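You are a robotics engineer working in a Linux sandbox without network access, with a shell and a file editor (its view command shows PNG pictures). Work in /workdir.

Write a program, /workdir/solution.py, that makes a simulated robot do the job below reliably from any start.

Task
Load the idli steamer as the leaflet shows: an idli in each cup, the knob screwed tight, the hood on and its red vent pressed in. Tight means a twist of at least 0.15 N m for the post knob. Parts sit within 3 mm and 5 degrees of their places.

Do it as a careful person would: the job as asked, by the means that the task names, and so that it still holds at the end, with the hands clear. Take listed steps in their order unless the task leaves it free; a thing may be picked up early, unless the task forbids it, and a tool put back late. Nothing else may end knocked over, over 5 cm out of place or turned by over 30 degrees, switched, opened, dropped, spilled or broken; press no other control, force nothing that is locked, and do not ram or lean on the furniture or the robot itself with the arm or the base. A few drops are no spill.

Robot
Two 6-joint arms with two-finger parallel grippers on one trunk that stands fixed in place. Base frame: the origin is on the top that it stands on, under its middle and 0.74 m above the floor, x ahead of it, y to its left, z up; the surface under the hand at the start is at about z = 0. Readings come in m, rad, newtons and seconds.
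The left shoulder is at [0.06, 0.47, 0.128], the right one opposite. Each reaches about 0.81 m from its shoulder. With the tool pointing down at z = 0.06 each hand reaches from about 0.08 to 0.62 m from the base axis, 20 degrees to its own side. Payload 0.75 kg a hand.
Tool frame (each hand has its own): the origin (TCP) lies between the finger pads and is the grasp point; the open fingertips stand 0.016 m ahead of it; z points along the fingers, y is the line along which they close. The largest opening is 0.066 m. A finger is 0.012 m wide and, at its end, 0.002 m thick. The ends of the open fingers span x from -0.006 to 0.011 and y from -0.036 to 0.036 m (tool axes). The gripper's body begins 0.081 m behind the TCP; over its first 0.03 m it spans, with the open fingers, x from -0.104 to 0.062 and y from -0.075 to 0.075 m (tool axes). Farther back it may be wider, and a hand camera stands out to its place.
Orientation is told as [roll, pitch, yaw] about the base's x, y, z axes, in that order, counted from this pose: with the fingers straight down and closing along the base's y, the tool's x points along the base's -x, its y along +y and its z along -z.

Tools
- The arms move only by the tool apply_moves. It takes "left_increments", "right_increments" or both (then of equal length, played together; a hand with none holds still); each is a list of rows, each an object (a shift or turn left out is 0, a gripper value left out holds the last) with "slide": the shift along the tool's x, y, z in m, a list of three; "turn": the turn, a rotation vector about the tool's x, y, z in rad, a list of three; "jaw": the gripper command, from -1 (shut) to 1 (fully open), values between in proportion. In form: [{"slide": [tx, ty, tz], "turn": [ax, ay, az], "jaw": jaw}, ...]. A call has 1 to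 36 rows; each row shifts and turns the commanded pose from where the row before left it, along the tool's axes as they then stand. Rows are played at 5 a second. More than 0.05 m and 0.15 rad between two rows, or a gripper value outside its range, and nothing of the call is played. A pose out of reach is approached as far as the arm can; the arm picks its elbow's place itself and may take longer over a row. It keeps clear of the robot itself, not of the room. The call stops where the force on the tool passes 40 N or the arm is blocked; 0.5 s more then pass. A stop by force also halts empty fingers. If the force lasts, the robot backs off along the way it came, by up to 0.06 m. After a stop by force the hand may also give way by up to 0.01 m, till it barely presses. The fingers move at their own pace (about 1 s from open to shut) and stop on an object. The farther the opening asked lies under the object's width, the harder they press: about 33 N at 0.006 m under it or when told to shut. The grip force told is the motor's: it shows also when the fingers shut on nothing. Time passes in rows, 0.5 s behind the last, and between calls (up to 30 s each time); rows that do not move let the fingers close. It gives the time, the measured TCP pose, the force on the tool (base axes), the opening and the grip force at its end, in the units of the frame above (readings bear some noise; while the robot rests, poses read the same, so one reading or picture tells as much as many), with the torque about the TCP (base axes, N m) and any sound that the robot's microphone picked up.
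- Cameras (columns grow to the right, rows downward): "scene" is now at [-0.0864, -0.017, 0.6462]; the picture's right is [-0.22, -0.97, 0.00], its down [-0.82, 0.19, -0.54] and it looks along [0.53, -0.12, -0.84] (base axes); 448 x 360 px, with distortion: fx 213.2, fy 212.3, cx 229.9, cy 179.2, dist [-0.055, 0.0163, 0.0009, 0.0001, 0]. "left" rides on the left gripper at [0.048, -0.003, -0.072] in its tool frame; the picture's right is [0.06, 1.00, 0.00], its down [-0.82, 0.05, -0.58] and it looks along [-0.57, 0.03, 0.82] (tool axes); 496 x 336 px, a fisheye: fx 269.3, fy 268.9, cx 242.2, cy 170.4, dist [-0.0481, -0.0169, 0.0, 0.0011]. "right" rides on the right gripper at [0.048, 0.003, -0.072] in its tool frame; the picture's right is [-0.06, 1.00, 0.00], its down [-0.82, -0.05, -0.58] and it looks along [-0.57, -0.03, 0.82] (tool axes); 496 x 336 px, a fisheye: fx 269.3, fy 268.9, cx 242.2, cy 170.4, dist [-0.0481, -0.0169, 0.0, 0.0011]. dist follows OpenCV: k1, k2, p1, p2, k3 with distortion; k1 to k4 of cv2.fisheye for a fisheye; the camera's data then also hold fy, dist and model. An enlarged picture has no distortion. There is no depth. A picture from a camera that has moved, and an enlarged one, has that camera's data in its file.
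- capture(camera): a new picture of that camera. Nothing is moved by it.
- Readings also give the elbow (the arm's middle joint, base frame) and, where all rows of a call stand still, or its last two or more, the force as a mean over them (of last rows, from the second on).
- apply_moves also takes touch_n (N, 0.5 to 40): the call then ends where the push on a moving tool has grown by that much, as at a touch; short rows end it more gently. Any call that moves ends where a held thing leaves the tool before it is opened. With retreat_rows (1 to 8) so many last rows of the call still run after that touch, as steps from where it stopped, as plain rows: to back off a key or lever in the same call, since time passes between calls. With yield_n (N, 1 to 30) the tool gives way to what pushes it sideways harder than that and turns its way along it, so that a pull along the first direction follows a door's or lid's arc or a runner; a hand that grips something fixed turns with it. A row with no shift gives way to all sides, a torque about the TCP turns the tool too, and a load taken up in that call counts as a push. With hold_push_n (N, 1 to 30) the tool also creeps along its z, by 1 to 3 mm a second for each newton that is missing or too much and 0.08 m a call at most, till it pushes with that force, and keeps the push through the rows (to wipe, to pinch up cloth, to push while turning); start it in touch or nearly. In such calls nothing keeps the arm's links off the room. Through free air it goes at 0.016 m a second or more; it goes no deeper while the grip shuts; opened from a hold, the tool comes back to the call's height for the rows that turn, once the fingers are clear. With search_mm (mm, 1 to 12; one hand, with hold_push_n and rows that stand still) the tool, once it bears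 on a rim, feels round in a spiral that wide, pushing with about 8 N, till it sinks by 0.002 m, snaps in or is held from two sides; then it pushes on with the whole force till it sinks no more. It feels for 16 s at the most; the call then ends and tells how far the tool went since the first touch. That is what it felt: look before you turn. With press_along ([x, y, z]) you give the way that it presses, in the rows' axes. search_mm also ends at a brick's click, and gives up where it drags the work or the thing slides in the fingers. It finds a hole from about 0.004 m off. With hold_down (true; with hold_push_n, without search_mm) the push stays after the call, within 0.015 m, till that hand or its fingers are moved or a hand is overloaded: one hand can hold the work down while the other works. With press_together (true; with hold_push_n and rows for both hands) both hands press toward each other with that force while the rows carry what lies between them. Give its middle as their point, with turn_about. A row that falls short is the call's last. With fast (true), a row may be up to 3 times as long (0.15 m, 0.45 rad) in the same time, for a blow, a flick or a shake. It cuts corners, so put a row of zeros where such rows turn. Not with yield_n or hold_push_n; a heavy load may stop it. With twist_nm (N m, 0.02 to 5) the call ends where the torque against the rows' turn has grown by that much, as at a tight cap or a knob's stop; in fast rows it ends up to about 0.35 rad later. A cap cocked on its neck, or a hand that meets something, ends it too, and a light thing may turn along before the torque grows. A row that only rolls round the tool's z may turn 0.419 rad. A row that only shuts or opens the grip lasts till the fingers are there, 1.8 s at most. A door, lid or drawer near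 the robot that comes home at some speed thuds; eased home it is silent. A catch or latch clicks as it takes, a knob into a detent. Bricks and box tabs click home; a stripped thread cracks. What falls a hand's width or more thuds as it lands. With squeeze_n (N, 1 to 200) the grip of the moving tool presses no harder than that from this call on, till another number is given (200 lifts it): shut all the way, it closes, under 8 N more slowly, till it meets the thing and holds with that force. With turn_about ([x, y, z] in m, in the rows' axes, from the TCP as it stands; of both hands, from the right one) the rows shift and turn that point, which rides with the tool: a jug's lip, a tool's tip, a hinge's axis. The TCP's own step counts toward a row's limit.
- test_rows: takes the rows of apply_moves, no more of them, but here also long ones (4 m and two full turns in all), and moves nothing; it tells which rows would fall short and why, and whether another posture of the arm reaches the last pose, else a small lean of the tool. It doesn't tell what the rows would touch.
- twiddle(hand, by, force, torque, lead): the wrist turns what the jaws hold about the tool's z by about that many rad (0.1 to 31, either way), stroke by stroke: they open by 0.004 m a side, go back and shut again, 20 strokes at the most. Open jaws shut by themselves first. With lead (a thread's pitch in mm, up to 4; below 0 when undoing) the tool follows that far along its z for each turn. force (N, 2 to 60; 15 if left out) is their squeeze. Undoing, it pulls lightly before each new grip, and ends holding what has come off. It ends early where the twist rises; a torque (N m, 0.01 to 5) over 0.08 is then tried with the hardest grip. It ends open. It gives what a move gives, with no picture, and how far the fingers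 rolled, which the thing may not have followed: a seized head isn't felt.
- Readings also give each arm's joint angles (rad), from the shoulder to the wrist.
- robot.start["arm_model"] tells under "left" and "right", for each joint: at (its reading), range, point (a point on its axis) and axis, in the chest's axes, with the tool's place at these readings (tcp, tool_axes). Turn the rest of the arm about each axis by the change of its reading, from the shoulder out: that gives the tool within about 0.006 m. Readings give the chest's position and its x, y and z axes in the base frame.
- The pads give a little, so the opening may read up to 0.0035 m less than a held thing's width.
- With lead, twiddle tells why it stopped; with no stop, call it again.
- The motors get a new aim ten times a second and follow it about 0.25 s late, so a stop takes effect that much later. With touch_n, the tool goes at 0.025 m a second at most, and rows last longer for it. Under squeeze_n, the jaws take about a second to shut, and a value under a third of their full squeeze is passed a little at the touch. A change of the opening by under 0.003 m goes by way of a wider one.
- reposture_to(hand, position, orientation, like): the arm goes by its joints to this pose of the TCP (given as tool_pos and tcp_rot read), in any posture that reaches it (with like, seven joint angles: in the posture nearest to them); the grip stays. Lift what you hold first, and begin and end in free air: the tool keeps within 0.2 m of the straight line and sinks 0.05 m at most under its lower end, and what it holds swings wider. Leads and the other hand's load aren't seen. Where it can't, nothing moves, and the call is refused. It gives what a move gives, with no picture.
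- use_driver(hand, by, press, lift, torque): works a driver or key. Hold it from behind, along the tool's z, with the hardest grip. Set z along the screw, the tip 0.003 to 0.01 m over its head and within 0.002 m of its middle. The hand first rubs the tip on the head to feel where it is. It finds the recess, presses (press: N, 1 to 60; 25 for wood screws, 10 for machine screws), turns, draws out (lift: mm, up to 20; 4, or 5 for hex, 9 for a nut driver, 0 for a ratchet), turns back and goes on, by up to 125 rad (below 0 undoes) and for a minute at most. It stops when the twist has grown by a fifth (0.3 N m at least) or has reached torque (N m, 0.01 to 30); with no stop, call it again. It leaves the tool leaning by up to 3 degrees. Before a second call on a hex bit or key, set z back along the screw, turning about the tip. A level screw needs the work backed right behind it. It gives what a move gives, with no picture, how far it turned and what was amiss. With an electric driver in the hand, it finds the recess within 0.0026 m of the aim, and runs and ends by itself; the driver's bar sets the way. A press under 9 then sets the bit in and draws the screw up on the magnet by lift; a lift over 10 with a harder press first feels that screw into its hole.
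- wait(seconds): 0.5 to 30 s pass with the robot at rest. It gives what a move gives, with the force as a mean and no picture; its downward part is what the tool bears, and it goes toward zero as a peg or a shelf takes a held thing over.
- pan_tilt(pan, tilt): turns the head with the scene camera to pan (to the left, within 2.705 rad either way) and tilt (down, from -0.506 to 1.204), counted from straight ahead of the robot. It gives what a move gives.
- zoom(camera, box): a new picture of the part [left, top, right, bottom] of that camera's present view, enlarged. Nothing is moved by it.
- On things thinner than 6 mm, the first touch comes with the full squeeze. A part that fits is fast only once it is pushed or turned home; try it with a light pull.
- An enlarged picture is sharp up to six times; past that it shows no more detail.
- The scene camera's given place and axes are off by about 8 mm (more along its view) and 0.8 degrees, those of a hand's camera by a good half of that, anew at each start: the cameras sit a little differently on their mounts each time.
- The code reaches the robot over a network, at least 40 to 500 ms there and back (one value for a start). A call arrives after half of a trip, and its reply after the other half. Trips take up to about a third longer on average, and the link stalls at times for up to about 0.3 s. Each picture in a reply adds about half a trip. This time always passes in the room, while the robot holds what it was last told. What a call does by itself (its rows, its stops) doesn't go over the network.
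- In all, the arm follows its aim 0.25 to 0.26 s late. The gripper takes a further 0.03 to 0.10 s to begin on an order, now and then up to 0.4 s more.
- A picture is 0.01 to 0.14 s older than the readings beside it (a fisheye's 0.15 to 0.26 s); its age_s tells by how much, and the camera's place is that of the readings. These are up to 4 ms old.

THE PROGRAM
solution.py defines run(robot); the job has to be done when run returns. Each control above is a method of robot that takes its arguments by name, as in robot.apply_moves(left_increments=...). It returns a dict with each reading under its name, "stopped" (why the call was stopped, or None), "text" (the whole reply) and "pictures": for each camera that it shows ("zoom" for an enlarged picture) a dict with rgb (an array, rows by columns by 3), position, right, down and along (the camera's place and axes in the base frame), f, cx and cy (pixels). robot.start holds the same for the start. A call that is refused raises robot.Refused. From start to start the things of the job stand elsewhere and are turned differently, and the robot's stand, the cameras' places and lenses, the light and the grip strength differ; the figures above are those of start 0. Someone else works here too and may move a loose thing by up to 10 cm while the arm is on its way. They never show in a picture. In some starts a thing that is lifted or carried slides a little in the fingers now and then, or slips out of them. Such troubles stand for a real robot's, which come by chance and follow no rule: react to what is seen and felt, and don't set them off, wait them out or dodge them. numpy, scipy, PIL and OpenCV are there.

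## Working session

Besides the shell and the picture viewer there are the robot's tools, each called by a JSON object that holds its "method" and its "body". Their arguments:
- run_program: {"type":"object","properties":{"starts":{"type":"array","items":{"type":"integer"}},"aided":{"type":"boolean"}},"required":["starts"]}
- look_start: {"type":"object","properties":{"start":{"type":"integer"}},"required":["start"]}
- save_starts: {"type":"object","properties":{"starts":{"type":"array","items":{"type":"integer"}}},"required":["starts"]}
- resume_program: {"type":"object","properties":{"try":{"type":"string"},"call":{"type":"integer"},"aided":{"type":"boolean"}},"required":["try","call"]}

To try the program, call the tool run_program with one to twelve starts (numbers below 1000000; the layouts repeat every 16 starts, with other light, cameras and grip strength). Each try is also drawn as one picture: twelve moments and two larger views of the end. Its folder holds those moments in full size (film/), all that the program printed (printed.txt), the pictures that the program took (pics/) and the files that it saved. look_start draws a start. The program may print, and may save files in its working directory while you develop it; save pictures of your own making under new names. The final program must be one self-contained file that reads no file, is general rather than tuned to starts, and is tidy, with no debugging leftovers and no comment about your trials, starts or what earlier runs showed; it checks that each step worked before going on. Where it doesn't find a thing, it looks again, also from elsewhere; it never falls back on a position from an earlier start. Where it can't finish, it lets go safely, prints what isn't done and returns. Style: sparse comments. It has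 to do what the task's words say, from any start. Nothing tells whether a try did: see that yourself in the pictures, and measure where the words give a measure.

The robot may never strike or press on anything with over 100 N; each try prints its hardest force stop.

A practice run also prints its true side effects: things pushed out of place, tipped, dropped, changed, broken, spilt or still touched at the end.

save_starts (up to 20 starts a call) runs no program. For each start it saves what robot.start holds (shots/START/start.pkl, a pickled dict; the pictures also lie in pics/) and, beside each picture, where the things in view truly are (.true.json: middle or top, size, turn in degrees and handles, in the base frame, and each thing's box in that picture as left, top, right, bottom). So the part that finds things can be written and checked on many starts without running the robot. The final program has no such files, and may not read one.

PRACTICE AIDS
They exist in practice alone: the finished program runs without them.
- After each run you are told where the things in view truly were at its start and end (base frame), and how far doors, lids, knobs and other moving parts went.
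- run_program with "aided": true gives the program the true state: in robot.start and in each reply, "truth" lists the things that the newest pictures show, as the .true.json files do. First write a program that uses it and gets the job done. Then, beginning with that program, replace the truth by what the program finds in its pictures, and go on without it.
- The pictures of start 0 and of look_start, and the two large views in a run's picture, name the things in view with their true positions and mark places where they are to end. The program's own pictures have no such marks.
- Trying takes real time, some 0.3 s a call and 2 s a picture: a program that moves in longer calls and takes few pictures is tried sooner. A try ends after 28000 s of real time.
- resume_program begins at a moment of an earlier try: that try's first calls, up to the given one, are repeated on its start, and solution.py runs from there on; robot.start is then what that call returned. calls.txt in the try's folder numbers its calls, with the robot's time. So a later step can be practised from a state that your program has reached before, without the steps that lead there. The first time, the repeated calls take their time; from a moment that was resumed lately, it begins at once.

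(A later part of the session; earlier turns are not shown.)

```bash
cd /workdir && cat src/p4_arm.py src/p5_plan.py
```

```text
# --------------------------------------------------------------------- arm

class Trouble(Exception):
    pass


SLIDING = np.array([2.2, 7.5, 6.3, 3.5, 3., 2.5]) * MM     # how far a moving joint trails its command
STICKING = np.array([6., 11., 9., 7.5, 8., 6.5]) * MM      # how far the command must lead to start it
STIFFNESS = np.array([43, 265, 227, 10, 37, 10.4])         # N m for each rad that it trails
SUBSETS = [list(c) for n in range(1, 7) for c in itertools.combinations(range(6), n)]
OPEN = .066


class Arm:
    """One arm, driven joint by joint with its friction and sag made up for.

    error holds the joints' zero errors, the misplacement of the arm's foot and that of its camera.
    """

    def __init__(self, robot, side):
        self.robot, self.side = robot, side
        self.foot = shift(*SHOULDER[side])
        self.error = np.zeros(18)
        self.read(robot.start)
        self.mount = inv(self.foot @ forward(self.q)) @ stated_pose(robot.start['pictures'][side])
        self.command, self.bias = self.q.copy(), np.zeros(6)
        self.load = self.grip = None
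        self.heard, self.fault = [], None

    def read(self, reply):
        self.reply = reply
        self.width = reply[self.side + '_width']
        q = np.delete(reply[self.side + '_joint angles'], 2) * ([-1, 1, 1, -1, 1, -1] if self.side == 'left' else 1)
        T = shift(*reply[self.side + '_tool_pos'])
        T[:3, :3] = Rotation.from_euler('xyz', reply[self.side + '_tcp_rot']).as_matrix()
        other = inverse(inv(self.foot) @ T @ DOWN)
        self.q = (q + other) / 2 if np.abs(other - q).max() < .02 else q

    def tool(self, q=None, error=None):
        error = self.error if error is None else error
        return self.foot @ step(error[6:12]) @ forward((self.q if q is None else q) + error[:6])

    def lens(self, error=None):
        return self.mount @ step((self.error if error is None else error)[12:])

    def joints(self, T):
        return inverse(inv(self.foot @ step(self.error[6:12])) @ T) - self.error[:6]

    def call(self, rows, **options):
        """False where the rows were stopped or fell short; the command is then what the joints read."""
        self.read(self.robot.apply_moves(**{self.side + '_increments': rows}, **options))
        text = self.reply['text']
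        self.heard += [word for word in ('snap', 'pop', 'crack') if word in text.partition('heard:')[2].split('\n')[0]]
        self.fault = self.reply['stopped'] or 'out of reach' in text and 'out of reach'
        if self.fault:
            self.command, self.bias = self.q.copy(), np.zeros(6)
        return not self.fault

    def play(self, commands, **options):
        for part in np.split(commands, range(36, len(commands), 36)):
            T = forward(np.vstack([self.command, part]))
            if not self.call([{'slide': d[:3].tolist(), 'turn': d[3:].tolist()} for d in gap(inv(T[:-1]) @ T[1:])], **options):
                return False
            self.command = part[-1]
        return True

    def follow(self, path, free=True, **options):
        """Runs through the joint readings in path, a row each. free: nothing is touched on the way."""
        way, turned, last, commands = np.zeros(6), self.q.copy(), self.q, []
        for q in path:
            now = np.where(np.abs(q - last) > 4e-4, np.sign(q - last), way)
            turned = np.where(now != way, last, turned)
            way, last = now, np.where(np.abs(q - last) > 4e-4, q, last)
            commands.append(q + self.bias + SLIDING * way)
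        if not self.play(np.array(commands), **options):
            return False
        lead = self.command - self.q
        if free:
            slid = np.abs(path[-1] - turned) > .008
            self.bias = np.where(slid, .2 * self.bias + .8 * (lead - SLIDING * way),
                                 np.clip(self.bias, lead - STICKING, lead + STICKING))
        return True

    def paced(self, path, speed):
        """Rows along a joint path that ease in and out."""
        T = forward(path)
        spin = np.arccos(np.clip(((T[1:, :3, :3] * T[:-1, :3, :3]).sum((1, 2)) - 1) / 2, -1, 1))
        rate = min(.55, 4 * speed + .1)
        cost = np.max([norm(np.diff(T[:, :3, 3], axis=0)) / speed, spin / rate,
                       np.abs(np.diff(path, axis=0)).max(1) / (1.6 * rate)], 0)
        along = np.r_[0, np.cumsum(cost + 1e-9)]
        ease = min(4, int(along[-1] * 5))
        pace = np.convolve(np.ones(int(np.ceil(along[-1] * 5))), np.ones(ease + 1))
        at = np.cumsum(pace) / pace.sum() * along[-1]
        return np.array([np.interp(at, along, column) for column in path.T]).T

    def straight(self, *goals):
        """Joint paths of straight moves from here through the goals."""
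        poses = [self.tool(), *goals]
        return [self.joints(between(A, B, np.linspace(0, 1, 12))) for A, B in zip(poses, poses[1:])]

    def slide(self, *goals, speed=.06, **options):
        legs = self.straight(*goals)
        if not all(smooth(leg) for leg in legs):
            raise Trouble('a straight move is out of reach')
        return self.follow(np.vstack([self.paced(leg, speed) for leg in legs]), **options)

    def settle(self, goal, point, slack, tries=7):
        """Nudges single joints till the tool's point and axes are within slack (across, up, angle) of goal."""
        weight = 1 / np.repeat(slack, [2, 1, 3])

        def miss(q):
            T = self.tool(q)
            return weight * np.r_[put(goal, point) - put(T, point), gap(goal @ inv(T))[3:]]

        for attempt in range(tries):
            e = miss(self.q)
            if norm(e) < 1 + .08 * attempt:
                return True
            J = np.array([(e - miss(self.q + d * 1e-4)) / 1e-4 for d in np.eye(6)]).T
            options = []
            for some in SUBSETS:
                A, d = J[:, some], np.zeros(6)
                d[some] = np.linalg.solve(A.T @ A + 2e3 * np.eye(len(some)), A.T @ e)
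                d = np.sign(d) * np.clip(np.abs(d), STICKING - SLIDING, .025)
                options.append((np.sum((J @ d - e) ** 2) + np.sum((A * .0015) ** 2), d))
            d = min(options, key=lambda option: option[0])[1]
            before, way = self.q, np.sign(d)
            if not self.play(np.tile(before + d + self.bias + SLIDING * way, (2, 1))):
                return False
            slid = (self.q - before) * way > .0015
            lead = self.command - self.q - SLIDING * way
            self.bias = np.clip(np.where(slid, .3 * self.bias + .7 * lead, self.bias + .002 * way),
                                self.bias - .006, self.bias + .006)
        return norm(miss(self.q)) < 1.6

    def press(self, force):
        """Bears straight down from where the tool is, with that force and no other."""
        rise = (self.tool(self.q + 1e-4 * np.eye(6))[:, 2, 3] - self.tool()[2, 3]) / 1e-4
        goal = self.q + self.bias - force * rise / STIFFNESS
        return self.play(self.command + np.outer([.4, .8, 1], goal - self.command))

    def roll(self, angle, pace, **options):
        """Turns the last joint alone, by at most pace a row."""
        rows = int(abs(angle) / pace) + 1
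        return self.play(self.command + np.outer(np.arange(1, rows + 1) * angle / rows, np.eye(6)[5]), **options)

    def twist(self):
        """The last joint's torque, from how far it trails its command."""
        return (self.command - self.bias - self.q)[5] * STIFFNESS[5]

    def jaws(self, width, **options):
        return self.call([{'jaw': float(np.clip(2 * width / OPEN - 1, -1, 1))}, {}], **options)

    def picture(self, points=None):
        """A picture from this hand, enlarged round the given points."""
        pose = self.tool() @ self.lens()
        wide = Cam(self.robot.start['pictures'][self.side], pose)
        box = None if points is None else wide.box(points)
        if box is None:
            cam = Cam(self.robot.capture(camera=self.side)['pictures'][self.side], pose)
        else:
            cam = Cam(self.robot.zoom(camera=self.side, box=box)['pictures']['zoom'], pose)
        for finger in finger_hulls(self.width):
            cam.cover(put(self.tool(), finger))
        return cam


def smooth(path):
    return bool(np.isfinite(path).all() and np.abs(np.diff(path, axis=0)).max() < .7
                and (path > LOW + [0, 0, .3, 0, .08, 0]).all() and (path < HIGH).all())


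# ---------------------------------------------------------------- clearance

def block(near, far, pitch=9):
    """Points on the faces between two rectangles, each given as (x0, x1, y0, y1, z) in mm."""
    near, far = np.array(near, float), np.array(far, float)
    size = np.abs([max(near[1] - near[0], far[1] - far[0]), max(near[3] - near[2], far[3] - far[2]), far[4] - near[4]])
    u = np.stack(np.meshgrid(*[np.linspace(0, 1, int(s / pitch) + 2) for s in size]), -1).reshape(-1, 3)
    u = u[((u == 0) | (u == 1)).any(1)]
    r = near + u[:, 2:] * (far - near)
    return np.c_[r[:, 0] + u[:, 0] * (r[:, 1] - r[:, 0]), r[:, 2] + u[:, 1] * (r[:, 3] - r[:, 2]), r[:, 4]] * MM


FINGER = np.vstack([block((-5, 5, 0, 1.5, 16), (-10, 8, 1.5, 7.5, 1), 5), block((-12, 10, 2, 10, -6), (-27, 20, 5, 25, -45), 12),
                    block((-22, 20, 5, 25, -57), (-20, 20, 5, 25, -68), 14)])
BODY = np.vstack([block((-17, 17, -75, 75, -70), (-19, 19, -75, 75, -92), 12), block((-31, 31, -35, 35, -88), (-40, 16, -20, 20, -130), 14),
                  block((30, 42, -3, 3, -79), (30, 42, -3, 3, -85)),
                  put(shift(.048, 0, -.072) @ turn('y', rad(-35)), block((-7, 7, -7, 7, 2), (-7, 7, -7, 7, -14))),
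                  put(shift(-.0825, 0, -.1046) @ turn('y', rad(25)), block((-21, 21, -21, 21, 0), (-21, 21, -21, 21, -23), 11)),
                  block((-62, -45, -12, 12, -112), (-62, -45, -12, 12, -128), 12)])
FIXTURES = [(0, 0, .055, .05), (0, 0, .035, 1.)] + [
    column for x, y, _ in SHOULDER.values() for column in ((x, y, .1, .02), (x, y, .065, .15), (x - .11, y, .07, .075))]
LEAFLET_LEAN, LEAFLET_HEIGHT = rad(26), .27


def finger_points(width):
    side = FINGER + [.003, width / 2, 0]
    return side, side * [1, -1, 1]


def finger_hulls(width):
    side = block((-5, 5, 0, 1.5, 16), (-30, 21, 7, 30, -56), 6) + [.003, width / 2, 0]
    return side, side * [1, -1, 1]


class Space:
    """What the arms must keep clear of: upright columns (x, y, radius, top) and leaning leaflets (x, y0, y1)."""

    def __init__(self, columns, leaflets):
        self.columns, self.leaflets = np.array(FIXTURES + list(columns), float), leaflets

    def distance(self, X, reach):
        """How far each point is from the nearest obstacle; exact up to reach."""
        x, y, z = X.reshape(-1, 3).T.astype(np.float32)
        d = z + .002
        for x0, y0, y1 in self.leaflets:
            k = np.flatnonzero(x > x0 - reach)
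            face = (x0 - x[k]) * np.cos(LEAFLET_LEAN) + z[k] * np.sin(LEAFLET_LEAN)
            d[k] = np.minimum(d[k], outside(outside(face, z[k] - LEAFLET_HEIGHT), np.maximum(y0 - y[k], y[k] - y1)))
        index, ceiling = np.arange(len(d)), np.inf
        for cx, cy, r, top in sorted(self.columns.tolist(), key=lambda column: -column[3]):
            if top < ceiling - .015:
                ceiling, k = top, np.flatnonzero(z < top + reach)
                x, y, z, index = x[k], y[k], z[k], index[k]
            k = np.flatnonzero((np.abs(x - cx) < r + reach) & (np.abs(y - cy) < r + reach))
            d[index[k]] = np.minimum(d[index[k]], outside(np.hypot(x[k] - cx, y[k] - cy) - r, z[k] - top))
        return d.reshape(X.shape[:-1])

    def margin(self, arm, q, width, least=0., load=None):
        """Clearance of each posture, as a share of the room that its tightest point should have."""
        tool = arm.tool(q)
        points = np.vstack([*finger_points(width), BODY] + ([] if load is None else [load]))
        wanted = np.maximum(np.clip(.002 + .11 * (.016 - points[:, 2]), .002, .012), least)
        share = (self.distance(put(tool, points), .025) / wanted).min(-1)
        wrist = put(tool, [[0, 0, -.145], [0, 0, -.17], [0, 0, -.2]])
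        fore = put(arm.foot @ elbow(q), np.outer(np.linspace(.1, .28, 7), [1, 0, 0]))
        return np.minimum(share, ((self.distance(np.concatenate([wrist, fore], -2), .07) - .036) / .018).min(-1))

    def cost(self, arm, poses, width):
        """poses: for each candidate the tool poses that it passes through."""
        q = arm.joints(poses)
        cost = strain(q).max(-1)
        cost[~(np.abs(np.diff(q, axis=-2)).max((-1, -2)) < 1.2)] = np.inf
        fit = np.isfinite(cost)
        if fit.any():
            share = self.margin(arm, q[fit].reshape(-1, 6), width).reshape(fit.sum(), -1).min(-1)
            cost[fit] += np.where(share > .3, 3 / np.clip(share, .3, 1.6) ** 2 - 3 / 1.6 ** 2, np.inf)
        return cost

    def climb(self, arm, P, height, width, load):
        """Two joint paths from P to that height: straight up, then drawn in and tipped if the arm is too short."""
        top = next((T for T in shift(0, 0, np.linspace(max(height - P[2, 3], 0), 0, 6)) @ P if np.isfinite(strain(arm.joints(T)))), P)
        first, short = arm.joints(between(P, top, np.linspace(0, 1, 12))), height - top[2, 3]
        toward = unit((P[:3, 3] - arm.foot[:3, 3]) * [1, 1, 0])
        options = [(.3, first[-1:])]
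        for inward, tip in itertools.product((0, .06, .12), (0, .25, .5)) if short > .01 else ():
            T = step([0, 0, 0, *np.cross(toward, [0, 0, tip])]) @ top
            T[:3, 3] = top[:3, 3] - inward * toward + [0, 0, short]
            leg = arm.joints(between(top, T, np.linspace(0, 1, 8)))
            if smooth(leg) and np.isfinite(strain(leg[-1])):
                options.append((min(self.margin(arm, leg, width, .008, load).min(), 1) - inward - .3 * tip, leg))
        return first, max(options, key=lambda option: option[0])[1]

    def route(self, arm, goal, width, load=None):
        """Joint paths up, across and down to goal, as low as there is room for."""
        start, best = arm.tool(), (0, None)
        for height in np.arange(min(start[2, 3], goal[2, 3], .42), .43, .025):
            (rise, leave), (sink, arrive) = (self.climb(arm, P, height, width, load) for P in (start, goal))
            for across in crossings(arm, leave[-1], arrive[-1], height):
                legs = [leg for leg in (rise, leave, across, arrive[::-1], sink[::-1]) if not np.ptp(leg, axis=0).max() < 1e-3]
                if all(map(smooth, legs)):
                    share = self.margin(arm, across, width, .015, load)
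                    # The ends may be tighter than is asked of the way between them.
                    near = [np.clip(s + 12 * norm(arm.tool(across)[:, :3, 3] - P[:3, 3]) + .6 * norm(across - q), .05, 1)
                            for s, P, q in ((.8 * share[0], start, rise[0]), (.8 * share[-1], goal, sink[0]))]
                    score = (share / np.minimum(*near)).min()
                    if score >= 1:
                        return legs
                    best = max(best, (score, legs), key=lambda option: option[0])
        if best[0] < .55:
            raise Trouble('no clear way for the %s arm' % arm.side)
        return best[1]


def outside(a, b):
    return np.sqrt(np.maximum(a, 0) ** 2 + np.maximum(b, 0) ** 2) + np.minimum(np.maximum(a, b), 0)


def crossings(arm, q0, q1, height):
    """Ways from one posture to another: swinging round the shoulder, joint by joint, and drawn in on the way."""
    u = np.linspace(0, 1, 25)[:, None]
    ends = []
    for T in arm.tool(np.array([q0, q1])):
        x, y, z = T[:3, 3] - arm.foot[:3, 3]
        yaw, tilt, roll = Rotation.from_matrix((T @ DOWN)[:3, :3]).as_euler('ZYX')
        ends.append(np.array([np.arctan2(y, x), np.hypot(x, y), z, wrap(yaw - np.arctan2(y, x)), tilt, roll]))
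    for inward in (0, .08, .16):
        az, r, z, yaw, tilt, roll = (ends[0] + u * (ends[1] - ends[0])).T
        arc = np.minimum(1, 1.6 * np.sin(np.pi * u[:, 0])) * (inward > 0)
        r, z = np.maximum(r - inward * arc, np.minimum(r, .24)), z + arc * np.maximum(height - arm.foot[2, 3] - z, 0)
        yield arm.joints(arm.foot @ turn('z', az) @ shift(r, 0, z) @ turn('z', yaw) @ turn('y', tilt) @ turn('x', roll) @ DOWN)
        if not inward:
            yield q0 + u * (q1 - q0)
```

```bash
cd /workdir && cat src/p6_job.py
```

```text
# ------------------------------------------------- knowing where things are

class Thing:
    def __init__(self, kind, T):
        self.kind, self.T = kind, T
        self.aboard = self.home = kind is DISH      # it lies on the steamer; it sits there as it should
        self.missing, self.failed, self.bearing = False, [], None

    @property
    def place(self):
        return self.T[:3, 3]

    def hull(self, pad=0.):
        hull = self.kind.hull
        if self.kind is MOULD:
            hull = np.vstack([hull * [1.09, 1.09, 1], hull * [.85, .85, 0], circle(24) * .0144 + [0, 0, HUB * MM]])
        return put(self.T, hull + pad * unit(hull * [1, 1, 0]))

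    def columns(self, pad=0.):
        if lean(self.T) > .3:
            X = self.hull()
            return [(*X.mean(0)[:2], norm(X - X.mean(0)).max() + pad, X[:, 2].max() + pad)]
        return [(*put(self.T, [x, y, top / 2])[:2], r + pad, self.T[2, 3] + top + pad) for x, y, r, top in self.kind.columns]


AREA = np.array([.27, -.13, 0]), np.array([.36, .51])
PARK = {'left': shift(.3, .42, .3) @ DOWN, 'right': shift(.3, -.47, .3) @ DOWN}
ARM_ERROR = np.r_[[.04] * 6, [.005] * 3, [.01] * 3, [.006] * 3, [.008] * 3]
HEAD_ERROR = np.r_[.008, .008, .012, [.014] * 3]
THIRD, PLAY = 2 * np.pi / 3, rad(8)
ANYWHERE = (.03, .03, .03, .08, .08, .2)


class World:
    """The arms, the things on the table and the cameras' calibration."""

    def __init__(self, robot):
        self.robot = robot
        self.left, self.right = self.arms = Arm(robot, 'left'), Arm(robot, 'right')
        self.things, self.leaflets, self.sightings, self.marks = [], [], [], []
        self.head, self.head_error = None, np.zeros(6)
        self.clutter, self.bare = [], np.zeros((0, 3))
        self.tiers, self.calibrated, self.pad = [], False, 0.

    def all(self, kind, aboard=None):
        return [t for t in self.things if t.kind is kind and aboard in (None, t.aboard)]

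    def one(self, kind):
        return next(iter(self.all(kind)), None)

    def space(self, *without, extra=()):
        skip = [*without, *(arm.load for arm in self.arms)]
        return Space([c for t in [*self.things, *extra] if t not in skip and not t.missing for c in t.columns(self.pad)] + self.clutter,
                     [(x - self.pad, y0 - self.pad, y1 + self.pad) for x, y0, y1 in self.leaflets])

    def move_steamer(self, part, T):
        """Brings the part to T and the steamer with it; a mould may tilt and turn a little by itself."""
        yaw = wrap(heading(T) - heading(self.one(DISH).T), THIRD) if part.kind is MOULD else 0
        moved = shift(*put(T, part.kind.middle)) @ turn('z', yaw * (abs(yaw) > PLAY)) @ shift(*-put(part.T, part.kind.middle))
        own, floor = T @ inv(part.T), part.place[2] - .003
        for thing in self.things:
            if thing.aboard:
                carried = part.kind is MOULD and thing.kind in (MOULD, CAKE) and thing.place[2] > floor
                thing.T = (own if carried else moved) @ thing.T

    def go(self, arm, goal, speed=.16):
        load = None
        if arm.load:
            load = put(arm.grip, np.vstack([circle(24) * r + [x, y, 0] for x, y, r, _ in arm.load.kind.columns]))
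        legs = self.space().route(arm, goal, arm.width, load)
        if legs and not arm.follow(np.vstack([arm.paced(leg, speed) for leg in legs])):
            raise Trouble('the %s arm was stopped: %s' % (arm.side, arm.fault))

    def park(self, arm):
        if norm(arm.tool()[:3, 3] - PARK[arm.side][:3, 3]) > .06:
            if not self.things and arm.tool()[2, 3] < .29:
                arm.follow(arm.paced(arm.q - np.outer([0, .17], [0, 1, 0, 0, 0, 0]), .15))
            self.go(arm, PARK[arm.side])

    def overview(self):
        """The whole work area from the head, pieced together from enlarged pictures."""
        if self.head is None:
            self.robot.pan_tilt(pan=-.08, tilt=1.02)
            picture = self.robot.capture(camera='scene')['pictures']['scene']
            self.head = Cam(picture, stated_pose(picture))
        corners = np.array([AREA[0] + [*(AREA[1] * s), 0] for s in itertools.product((-1, 1), (-1, 1))] + [[.58, 0, .19]])
        uv = np.clip(self.head.project(corners), 3, self.head.size - 3)
        edge = np.ptp(uv, axis=0) / (3, 2)
        zoom = 3.4
        whole = dict(f=self.head.f[0] * zoom, rgb=np.zeros((*((np.ptp(uv, axis=0)[::-1] + 24) * zoom).astype(int), 3), np.uint8))
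        whole['cx'], whole['cy'] = (self.head.centre - uv.min(0) + 12) * zoom
        for cell in itertools.product(range(3), range(2)):
            low = uv.min(0) + edge * cell
            tile = self.robot.zoom(camera='scene', box=[int(v) for v in np.r_[low - 2, low + edge + 2]])['pictures']['zoom']
            k = whole['f'] / tile['f']
            warp = np.array([[k, 0, whole['cx'] - k * tile['cx']], [0, k, whole['cy'] - k * tile['cy']]])
            cv2.warpAffine(tile['rgb'], warp, whole['rgb'].shape[1::-1], whole['rgb'], cv2.INTER_LINEAR, cv2.BORDER_TRANSPARENT)
        return Cam(whole, self.head.pose @ step(self.head_error))

    def check_steamer(self):
        """Makes sure from the head that nobody has moved the steamer."""
        dish = self.one(DISH)
        picture = self.robot.zoom(camera='scene', box=self.head.box(dish.hull(.02)))['pictures']['zoom']
        score = likeness(Cam(picture, self.head.pose @ step(self.head_error)), DISH, grid(dish.place, .004, .004), .005).max()
        if score < .1:
            raise Trouble('the steamer is not where it was')
        return score

    def find_leaflets(self, cam):
        """The leaflets stand behind the things, each on a long edge between table and paper."""
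        x, y = np.arange(self.one(DISH).place[0] + .1, .75, .002), np.arange(-.66, .66, .004)
        rgb, seen = cam.read(cam.project(np.stack(np.broadcast_arrays(x[:, None], y, 0.), -1)))
        table = np.median(np.log(cam.read(cam.project(grid([.2, 0, 0], .15, .01)))[0] + 4), 0)
        colour = np.log(rgb + 4) - table
        pale = colour[..., 2] - colour[..., 0]
        paper = cv2.blur(ramp(pale, .1, .2) * ramp(colour[..., 1], -.1, .05) * seen, (5, 1))
        wood = cv2.blur(ramp(np.abs(pale), .16, .08) * seen, (5, 1))
        edge = np.roll(paper, -2, 0) * np.roll(wood, 4, 0)
        edge[:4] = edge[-8:] = 0
        self.leaflets = []
        for _ in range(2):
            row = cv2.blur(edge, (1, 3)).sum(1).argmax()
            on = cv2.blur(paper[row + 1:row + 6].max(0)[None], (9, 1))[0] > .5
            runs = [r for r in np.split(np.arange(len(y)), np.flatnonzero(np.diff(on)) + 1) if on[r[0]]]
            run = max(runs, key=lambda r: edge[row, r].sum(), default=[])
            if edge[row, run].sum() > 10:
                self.leaflets.append((x[row], y[run[0]], y[run[-1]] if y[run[-1]] < .3 else .8))
                edge[:, max(run[0] - 5, 0):run[-1] + 5] = 0

    def vacant(self, places, radius, *without):
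        """Whether something that wide can stand at each of the places."""
        free = np.ones(len(places), bool)
        for x, y, r, _ in self.space(*without).columns:
            free &= norm(places[:, :2] - [x, y]) > r - self.pad + radius
        for x, y0, y1 in self.leaflets:
            free &= (places[:, 0] < x - radius) | (places[:, 1] < y0 - .12) | (places[:, 1] > y1 + radius)
        return free

    def detect(self, cam, kind, middle, half, count):
        """Poses of up to count things of that kind that stand free on the table."""
        loose = [t for t in self.things if (kind is DISH if t.aboard else t.kind in (kind, CAKE, KNOB, VENT))]
        found, others = [], [(t.kind.shape, t.T) for t in self.things if t.kind in (DISH, MOULD) and t not in loose and not t.missing]
        radius = .7 * kind.columns[0, 2]
        for score, place in seek(cam, kind, middle, half, 2 * count + 2, lambda places: self.vacant(places, radius, *loose)):
            T = mould_pose(cam, place) if kind is MOULD else shift(*place)
            prior = ANYWHERE if self.pad and kind in (DISH, MOULD) else (.01, .01, .004, .02, .02, .2)
            stack = [(MOULD.shape, T @ inv(self.one(DISH).T) @ t.T) for t in self.tiers if kind is DISH]
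            fit = Fit([cam], kind.shape, T, [6, 4, 2] if kind in (DISH, MOULD) else [3, 2], prior, others + stack)
            worth = (score + fit.share) / 2
            if kind is HOOD:
                worth = (worth + Fit([cam], GLASS, fit.T, [6, 3, 2], (.004, .004, .004, .01, .01, 1), others).share) / 2
            if score > .3 and worth > .42:
                found.append((worth, fit))
        return [fit for _, fit in sorted(found, key=lambda f: -f[0])[:count]]

    def find_steamer(self, cam):
        dish = self.one(DISH)
        for fit in self.detect(cam, DISH, *((dish.place * [1, 1, 0], .13) if dish else AREA), 1):
            T = shift(*fit.T[:2, 3])
            if dish is None:
                dish = Thing(DISH, T)
                self.things.append(dish)
                self.note('head', np.zeros(6), dish, cam, fit)
            elif self.calibrated and norm(T[:2, 3] - dish.place[:2]) > .012:
                self.move_steamer(dish, T)
                self.calibrated = bool(self.tiers)
                for top in self.tiers[-1:]:
                    self.move_steamer(top, top.T @ turn('z', wrap(heading(mould_pose(cam, top.place)) - heading(top.T), THIRD)))
            dish.bearing = unit(put(inv(cam.pose), fit.T[:3, 3]))

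    def survey(self):
        """Looks over the table from the head and brings the things on it up to date."""
        for arm in self.arms:
            self.park(arm)
        cam, self.clutter = self.overview(), []
        self.find_steamer(cam)
        for kind, total in ((MOULD, 3), (HOOD, 1), (KNOB, 1), (VENT, 1), (CAKE, 9)):
            if kind is HOOD and not self.leaflets and self.one(DISH):
                self.find_leaflets(cam)
            if kind is KNOB:
                self.mask(cam, [t for t in self.things if t.aboard or t.kind is HOOD and not t.missing])
            wanted = total - len(self.all(kind, aboard=True))
            for thing, fit in self.match(kind, self.detect(cam, kind, *AREA, wanted) if wanted else [], total):
                thing.bearing = unit(put(inv(cam.pose), fit.T[:3, 3]))
                if kind is MOULD and self.pad:
                    self.note('head', np.zeros(6), thing, cam, fit)
        self.map_table(cam)

    def map_table(self, cam):
        """Finds how much bare table lies round each place, and the small things that are no parts."""
        pitch = .003
        places = grid(*AREA, pitch)
        places = places.reshape(-1, len(np.unique(places[:, 0])), 3)
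        light = np.log(cam.read(cam.project(places))[0] + 4)
        hue, shade = np.diff(light), light.mean(-1)
        odd = norm(cv2.blur(hue - np.median(hue[norm(places - [.2, 0, 0]) < .2], 0), (3, 3))) > .1
        odd |= np.abs(shade - cv2.GaussianBlur(shade, (0, 0), 2)) > .13
        odd = cv2.morphologyEx(odd.astype(np.uint8), cv2.MORPH_OPEN, np.ones((2, 2)))
        room = cv2.distanceTransform(1 - odd, cv2.DIST_L2, 5) * pitch
        self.bare = np.dstack([places[..., :2], room])[::7, ::7].reshape(-1, 3)
        count, blobs = cv2.connectedComponents(odd)
        for X in (places[blobs == i] for i in range(1, count)):
            middle, radius = X.mean(0), norm(X - X.mean(0)).max()
            if len(X) > 40 and radius < .04 and self.vacant(middle[None], 0)[0]:
                self.clutter.append((*middle[:2], radius, .022))

    def mask(self, cam, things):
        for thing in things:
            cam.cover(thing.hull())
            if thing.kind is DISH:
                cam.cover(put(thing.T, np.vstack([circle(8) * .006, circle(8) * .004 + [0, 0, STUD_TOP * MM]])), 0)

    def match(self, kind, fits, total):
        """Hands the poses found to the nearest known things, the rest to missing or new ones."""
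        free, pairs = [t for t in self.all(kind, aboard=False) if all(t is not arm.load for arm in self.arms)], []
        for fit in sorted(fits, key=lambda f: min([norm(t.place - f.T[:3, 3]) for t in free if not t.missing], default=9)):
            thing = min(free, key=lambda t: min(norm(t.place - fit.T[:3, 3]), .025 if t.missing else 9), default=None)
            if (thing is None or not thing.missing and norm(thing.place - fit.T[:3, 3]) > .025) and len(self.all(kind)) < total:
                thing = Thing(kind, fit.T)
                self.things.append(thing)
            elif thing is None:
                continue
            else:
                free.remove(thing)
            thing.T, thing.missing = shift(*fit.T[:2, 3], 0) @ turn('z', heading(fit.T)), False
            pairs.append((thing, fit))
        return pairs

    def note(self, who, q, thing, cam, fit):
        """Keeps a sighting of the dish or a mould on the table for the calibration."""
        if thing not in self.marks:
            self.marks.append(thing)
        spread = 2 * inv(fit.information + np.eye(6)) + np.diag(np.square([4e-4] * 3 + [.002] * 3))
        self.sightings.append((who, q, self.marks.index(thing), inv(fit.T) @ cam.pose, np.linalg.cholesky(inv(spread)).T))

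    def solve(self):
        """Finds the errors of both arms and of the head that best explain the sightings."""
        who, q, mark, seen, root = map(np.array, zip(*self.sightings))
        start = np.array([[*t.place[:2], heading(t.T)] for t in self.marks]).ravel()

        def residuals(x):
            eyes, marks = np.tile(self.head.pose @ step(x[36:42]), (len(who), 1, 1)), x[42:].reshape(-1, 3)
            poses = (shift(marks[:, 0], marks[:, 1]) @ turn('z', marks[:, 2]))[mark]
            for arm, error in zip(self.arms, (x[:18], x[18:36])):
                own, fingers = who == arm.side, (who == arm.side) & (mark < 0)
                eyes[own] = arm.tool(q[own], error) @ arm.lens(error)
                poses[fingers] = arm.tool(q[fingers], error)
            r = (root @ gap(seen @ inv(eyes) @ poses)[..., None]).ravel()
            return np.r_[r / (1 + (r / 2.5) ** 2) ** .25, x[:42] / np.r_[ARM_ERROR, ARM_ERROR, HEAD_ERROR], (x[42:] - start) / .1]

        result = least_squares(residuals, np.r_[self.left.error, self.right.error, self.head_error, start], x_scale=.01, max_nfev=15)
        self.left.error, self.right.error, self.head_error = np.split(result.x[:42], [18, 36])
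        for thing, (x, y, yaw) in zip(self.marks, result.x[42:].reshape(-1, 3)):
            thing.T = shift(x, y) @ turn('z', yaw)
        return result.fun[:6 * len(who)].reshape(-1, 6)

    def view(self, arm, point, yaw, tilt, near=.2):
        """Brings the hand's camera as near to the point as is safe, from a side counted from the arm's own."""
        toward = point - arm.foot[:3, 3]
        reach = np.arange(near, .42, .02)
        poses = (shift(*point) @ hand(np.arctan2(toward[1], toward[0]) + rad(yaw), rad(tilt))
                 @ shift(-.048 + .276 * reach, 0, .072 - .961 * reach))
        space, stay = self.space(), np.stack([poses, poses], 1)
        good = np.flatnonzero(np.maximum(space.cost(arm, stay, OPEN), space.cost(arm, stay, 0)) < 2)
        if len(good):
            self.go(arm, poses[good[0]])
        return len(good) > 0

    def find_fingers(self, arm, cams):
        """Where the fingers are in the hand's pictures tells how its camera sits."""
        shape, lens = fingers_shape(arm.width), arm.lens()
        for cam in cams:
            cam.pose, cam.blind = lens, Cam(self.robot.start['pictures'][arm.side], lens).blind
        X, _, out, _ = shape.outline(lens[:3, 3])
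        moves = np.array(list(itertools.product(np.arange(-14, 15, 1.), repeat=3)))[::3, None] * MM
        dark = cv2.GaussianBlur(np.mean([tint(cam.rgb, 'dark') for cam in cams], 0) ** 2, (0, 0), 1.5)
        inner, outer = (dark[tuple(np.clip(cams[0].project(X[::3] + out[::3] * side + moves), 0, cams[0].size - 1).astype(int).T[::-1])]
                        for side in (-.0012, .0012))
        fit = Fit(cams, shape, shift(*moves[(inner - outer).sum(0).argmax(), 0]), [6, 4, 3, 2, 2], [.004] * 3 + [.006] * 3)
        if fit.share > .4:
            spread = 8 * inv(fit.information + np.eye(6)) + np.diag(np.square([1e-4] * 3 + [.004] * 3))
            self.sightings.append((arm.side, np.zeros(6), -1, inv(fit.T) @ lens, np.linalg.cholesky(inv(spread)).T))
        return fit

    def study(self, arm, cam, first):
        """Fits the dish and the moulds in one picture of a hand and updates the calibration."""
        for thing in sorted(self.marks, key=lambda t: t is not first):
            cam.pose = arm.tool() @ arm.lens()
            if cam.read(cam.project(thing.hull()))[1].mean() < .45 or norm(thing.place - cam.pose[:3, 3]) > .45:
                continue
            guess = thing.T
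            if sum(s[0] == arm.side for s in self.sightings) < 6:
                found = seek(cam, thing.kind, thing.place, .06 if thing is first else .03)
                guess = shift(*found[0][1] - thing.place) @ guess if found else guess
            others = [(t.kind.shape, t.T) for t in self.marks if t is not thing]
            fit = Fit([cam], thing.kind.shape, guess, [9, 7, 5, 4, 3, 2, 2], ANYWHERE, others)
            if fit.share > .6 and fit.count > 40:
                self.note(arm.side, arm.q, thing, cam, fit)
                if thing is first:
                    self.solve()

    def find_post(self, cams):
        """How the three-sided post is turned."""
        dish = self.one(DISH)
        centred = shift(*dish.place)
        for cam in cams:
            cam.pose = inv(Fit([cam], DISH.shape, centred, [7, 5, 4, 3, 2, 2], (.01, .01, .01, .02, .02, .001)).T) @ cam.pose
        fits = [Fit(cams, POST, turn('z', yaw), [3, 2, 2], [1e-4] * 3 + [.001, .001, .3]) for yaw in rad(np.arange(0, 120, 10))]
        best = max(fits, key=lambda fit: fit.share)
        dish.T = centred @ turn('z', wrap(heading(best.T), THIRD))

    def tour(self, arm, views):
        shots = []
        for thing, yaw, tilt in views:
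            self.pad = .02 if sum(s[0] == arm.side for s in self.sightings) > 2 else .04
            if self.view(arm, thing.place + [0, 0, .025], yaw, tilt):
                cam = arm.picture()
                shots.append((thing, arm.q, cam))
                self.study(arm, cam, thing)
        if sum(s[0] == arm.side for s in self.sightings) < 4:
            raise Trouble('the %s hand saw too little to check its camera' % arm.side)
        self.find_fingers(arm, [copy.copy(cam) for _, _, cam in shots])
        self.solve()
        self.park(arm)
        return shots

    def calibrate(self):
        """Both hands look at the dish and the moulds from several sides."""
        for arm in self.arms:
            self.park(arm)
        self.things, self.sightings, self.marks, self.pad = [], [], [], .02
        self.survey()
        if len(self.marks) < 4:
            raise Trouble('the dish and the three moulds were not all found')
        dish = self.one(DISH)
        near, middle, far = sorted(self.all(MOULD), key=lambda t: norm(t.place - SHOULDER['right']))
        self.tour(self.left, ((far, 0, 20), (middle, 45, 0), (middle, -35, 35), (near, 30, 35), (near, -40, 5)))
        shots = self.tour(self.right, ((near, -30, 35), (middle, 0, 35), (near, 35, 10), (dish, 40, 30), (dish, 0, 0),
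                                       (dish, -60, 10), (dish, -25, 40), (dish, 110, -15)))
        known, self.pad = [(t.T, t.bearing) for t in self.marks], 0.
        self.survey()
        if any(norm(t.bearing - bearing) > .007 for t, (_, bearing) in zip(self.marks, known)):
            raise Trouble('something was moved while the cameras were checked')
        for thing, (T, _) in zip(self.marks, known):
            thing.T = T
        for _, q, cam in shots:
            cam.pose = self.right.tool(q) @ self.right.lens()
        self.find_post([cam for thing, _, cam in shots if thing is dish])
        self.calibrated = True
```

```bash
cd /workdir && cat src/p7_work.py
```

```text
# ------------------------------------------------------- taking and putting

YAWS = rad(np.arange(0, 360, 7.5))
THIRDS = THIRD * np.arange(3)
SQUEEZE = {CAKE: 10, MOULD: 200, KNOB: 200, VENT: 200, HOOD: 200}
HOVER = {CAKE: .05, MOULD: .085, KNOB: .05, VENT: .05, HOOD: .06}
SPIRAL = np.vstack([np.zeros(3), .002 * circle(6), .004 * circle(10)])
SLIPS = [EYE, shift(0, 0, .006), shift(.006), shift(-.006), turn('y', .15), turn('y', -.15), turn('y', .3), turn('y', -.3)]
CLEARING = np.array([.25, -.08, 0])


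def up(height, T):
    return shift(0, 0, height) @ T


def back(T, way):
    return T @ shift(0, 0, -way)


def opening(kind, spare):
    return min(kind.width + spare, OPEN)


def grasps(kind, tilts):
    """Tool poses in the part's own frame, by tilt and yaw."""
    return back(shift(*kind.middle) @ hand(YAWS, rad(tilts)[:, None]), kind.depth)


def passes(G, way, rise):
    """The poses that a hand goes through at G: drawn back along the fingers, there, and lifted."""
    return np.stack([back(G, way), back(G, way / 2), G, up(rise / 2, G), up(rise, G)], -3)


def best_of(fits, enough=.85):
    """The first fit that is good enough, else the best."""
    tried = []
    for fit in fits:
        if fit.share > enough:
            return fit
        tried.append(fit)
    return max(tried, key=lambda fit: fit.share)


class Hands(World):

    def screens(self, thing):
        """What may hide the thing from a hand's camera."""
        return [(t.kind.shape, t.T) for t in self.things if t is not thing and not t.missing and norm(t.place - thing.place) < .2]

    def sight(self, arm, thing, doubt, cam=None):
        """The pose of a thing as the hand's camera sees it, sought within doubt of its known place; or None."""
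        kind = thing.kind
        cam = cam or arm.picture(None if kind is DISH else thing.hull(doubt))
        tip = .03 if kind is CAKE or thing.aboard and kind is not DISH else .005
        prior = (.008, .008, .002 if thing.aboard or kind is CAKE else .0012, tip, tip, .1 if kind is MOULD else .001)

        def guesses():
            if doubt < .01 or thing.aboard:
                yield thing.T
            for _, place in seek(cam, kind, thing.place, doubt, 3) if doubt >= .01 else ():
                guess = shift(*place - thing.place) @ thing.T
                if kind is MOULD and norm(place - thing.place) > .015:
                    guess = guess @ turn('z', wrap(heading(mould_pose(cam, place)) - heading(guess), THIRD))
                yield guess
            if doubt >= .01 and not thing.aboard:
                yield from shift(*np.vstack([np.zeros(3), .007 * circle(5)]).T) @ thing.T

        fit = best_of(Fit([cam], POST if kind is DISH else kind.shape, T, narrowing(cam, put(T, kind.middle), min(doubt, .006)),
                          prior, self.screens(thing), shift(*kind.middle)) for T in guesses())
        return fit.T if fit.good else None

    def look(self, arm, thing, doubt=.025, cam=None):
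        """Brings a thing's pose up to date; the whole steamer goes with any part that sits on it."""
        T = self.sight(arm, thing, doubt, cam)
        if T is not None and thing.home:
            self.move_steamer(thing, T)
        elif T is not None:
            thing.T = T
        return T is not None

    def pick_cost(self, arm, thing, tilts, gone=(), extra=()):
        kind = thing.kind
        poses = thing.T @ grasps(kind, tilts)
        cost = self.space(thing, *gone, extra=extra).cost(arm, passes(poses, HOVER[kind], .03), opening(kind, .013))
        for pose in thing.failed:
            cost += 3 * ramp(norm((poses - pose)[..., :3, :3].reshape(*cost.shape, 9)), 1.2, 0)
        return cost

    def put_cost(self, arm, thing, target, tilts, rise):
        """By tilt and grasp yaw, for the best of the turns that the part may be given at target."""
        kind = thing.kind
        cost = self.space(thing).cost(arm, passes(target @ grasps(kind, tilts), .03, rise), opening(kind, .008))
        if kind is MOULD and target[2, 3] > .01:
            return np.tile(cost.reshape(len(tilts), 3, -1).min(1), 3)
        return cost.min(1, keepdims=True)

    def grasp(self, arm, thing, tilts, later):
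        """Shuts the fingers on the thing with the best grasp, given what each would cost later on."""
        kind = thing.kind
        for _ in range(3):
            cost, before = self.pick_cost(arm, thing, tilts) + later, thing.place
            if not np.isfinite(cost).any():
                raise Trouble('no room to grasp the ' + kind.name)
            grasp = grasps(kind, tilts)[np.unravel_index(cost.argmin(), cost.shape)]
            thing.failed.append(thing.T @ grasp)
            self.go(arm, back(thing.T @ grasp, HOVER[kind]))
            if not self.look(arm, thing):
                thing.missing, thing.aboard = not thing.home, thing.home
                raise Trouble('the %s is not where it was' % kind.name)
            if norm(thing.place - before) < .01:
                break
            thing.failed.pop()
        goal = thing.T @ grasp
        arm.jaws(opening(kind, .013))
        arm.slide(back(goal, .012))
        arm.slide(goal, speed=.04, free=False)
        if not arm.settle(goal, [0, 0, kind.depth], (.001, .001, .025)) and norm((arm.tool() - goal)[:3, 3]) > .003:
            arm.slide(back(goal, .04), free=False)
            raise Trouble('the fingers did not get round the ' + kind.name)
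        arm.jaws(0, squeeze_n=SQUEEZE[kind])
        arm.load, arm.grip = thing, inv(arm.tool()) @ thing.T
        arm.grip[1, 3] -= put(arm.grip, kind.middle)[1]
        self.check_grip(arm)

    def take(self, arm, thing, tilts, later):
        self.grasp(arm, thing, tilts, later)
        thing.aboard = False
        arm.slide(up(.025, arm.tool()))
        self.look_at_load(arm)
        thing.failed = []

    def check_grip(self, arm):
        thing = arm.load
        thing.T = arm.tool() @ arm.grip
        if abs(arm.width + .001 - thing.kind.width) > .005:
            arm.load, thing.missing, thing.aboard = None, not thing.home, thing.home
            raise Trouble('the %s is not in the fingers' % thing.kind.name)

    def look_at_load(self, arm):
        """Measures how the load lies in the fingers; returns how far it has slid."""
        self.check_grip(arm)
        thing, kind = arm.load, arm.load.kind
        cam, before = arm.picture(thing.hull(.012)), thing.hull()
        pivot = inv(arm.grip) @ shift(0, 0, kind.depth)
        prior = (.002 if kind is KNOB else .004, .0007, .004, .015, .04 if kind in (CAKE, KNOB) else .1, .015)
        fit = best_of((Fit([cam], kind.shape, thing.T @ pivot @ slip @ inv(pivot), narrowing(cam, thing.place, doubt), prior, pivot=pivot)
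                       for slip, doubt in [(EYE, .002)] + [(slip, .006) for slip in SLIPS]), .8)
        if fit.share < .5:
            raise Trouble('the %s lies badly in the fingers' % kind.name)
        thing.T, arm.grip = fit.T, inv(arm.tool()) @ fit.T
        return norm(thing.hull() - before).max()

    def room(self, arm, target, rise, turns=YAWS):
        """The cost of putting the load at target, for each of the turns about target's axis."""
        poses = target @ turn('z', turns) @ inv(arm.grip)
        return self.space().cost(arm, passes(poses, .03, rise), opening(arm.load.kind, .008))

    def bring(self, arm, target, rise, turns=YAWS):
        """Carries the load to rise above target; returns the best of the turns."""
        cost = self.room(arm, target, rise, turns)
        if not np.isfinite(cost).any():
            raise Trouble('no room to put the %s down' % arm.load.kind.name)
        turned = turn('z', turns[cost.argmin()])
        self.go(arm, up(rise, target @ turned @ inv(arm.grip)))
        if self.look_at_load(arm) > .004 and not np.isfinite(self.room(arm, target @ turned, rise, np.zeros(1))).all():
            raise Trouble('the %s has slid too far in the fingers' % arm.load.kind.name)
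        return turned

    def aim(self, arm, T, slack):
        """Moves the load to T, closely."""
        for _ in range(3):
            arm.slide(T @ inv(arm.grip), speed=.05)
            arm.settle(T @ inv(arm.grip), arm.grip[:3, 3], slack)
            if self.look_at_load(arm) < .0012:
                break

    def lower(self, arm, T, speed=.04):
        """Moves the load toward T, in touch with something; returns how far it stays above."""
        arm.slide(T @ inv(arm.grip), speed=speed, free=False)
        self.check_grip(arm)
        return arm.load.place[2] - T[2, 3]

    def release(self, arm, way=.03):
        thing, arm.load = arm.load, None
        arm.jaws(opening(thing.kind, .008))
        arm.slide(back(arm.tool(), way))

    def set_down(self, arm, spot):
        thing = arm.load
        spot = spot @ self.bring(arm, spot, .03)
        self.lower(arm, up(-.002, spot))
        self.release(arm)
        thing.T = shift(*thing.place[:2]) @ turn('z', heading(thing.T))

    def spots(self, thing):
        """Free places on the table, the handiest first."""
        radius = thing.kind.columns[0, 2] + .028
        places = self.bare[self.bare[:, 2] > radius] * [1, 1, 0]
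        places = places[self.vacant(places, radius, thing) & (places[:, 0] > .1)]
        return shift(*places[np.argsort(norm(places - CLEARING))].T)

    def relay(self, thing, tilts, gone=(), extra=()):
        """Moves a thing to where the right hand can grasp it with one of the tilts, if there is such a place."""
        anyhow = np.arange(-30, 61, 10)
        for arm in sorted(self.arms, key=lambda arm: norm(thing.place - arm.foot[:3, 3]) + .1 * (arm is self.left)):
            pick = self.pick_cost(arm, thing, anyhow)
            for spot in self.spots(thing)[:120 * (pick.min() < 12):3]:
                if self.pick_cost(self.right, Thing(thing.kind, spot), tilts, [thing, *gone], extra).min() < 1.5:
                    later = self.put_cost(arm, thing, spot, anyhow, .03)
                    if later.min() < 1.5 and (pick + later).min() < 14:
                        self.park(self.left if arm is self.right else self.right)
                        self.take(arm, thing, anyhow, later)
                        self.set_down(arm, spot)
                        self.park(self.left)
                        return
```

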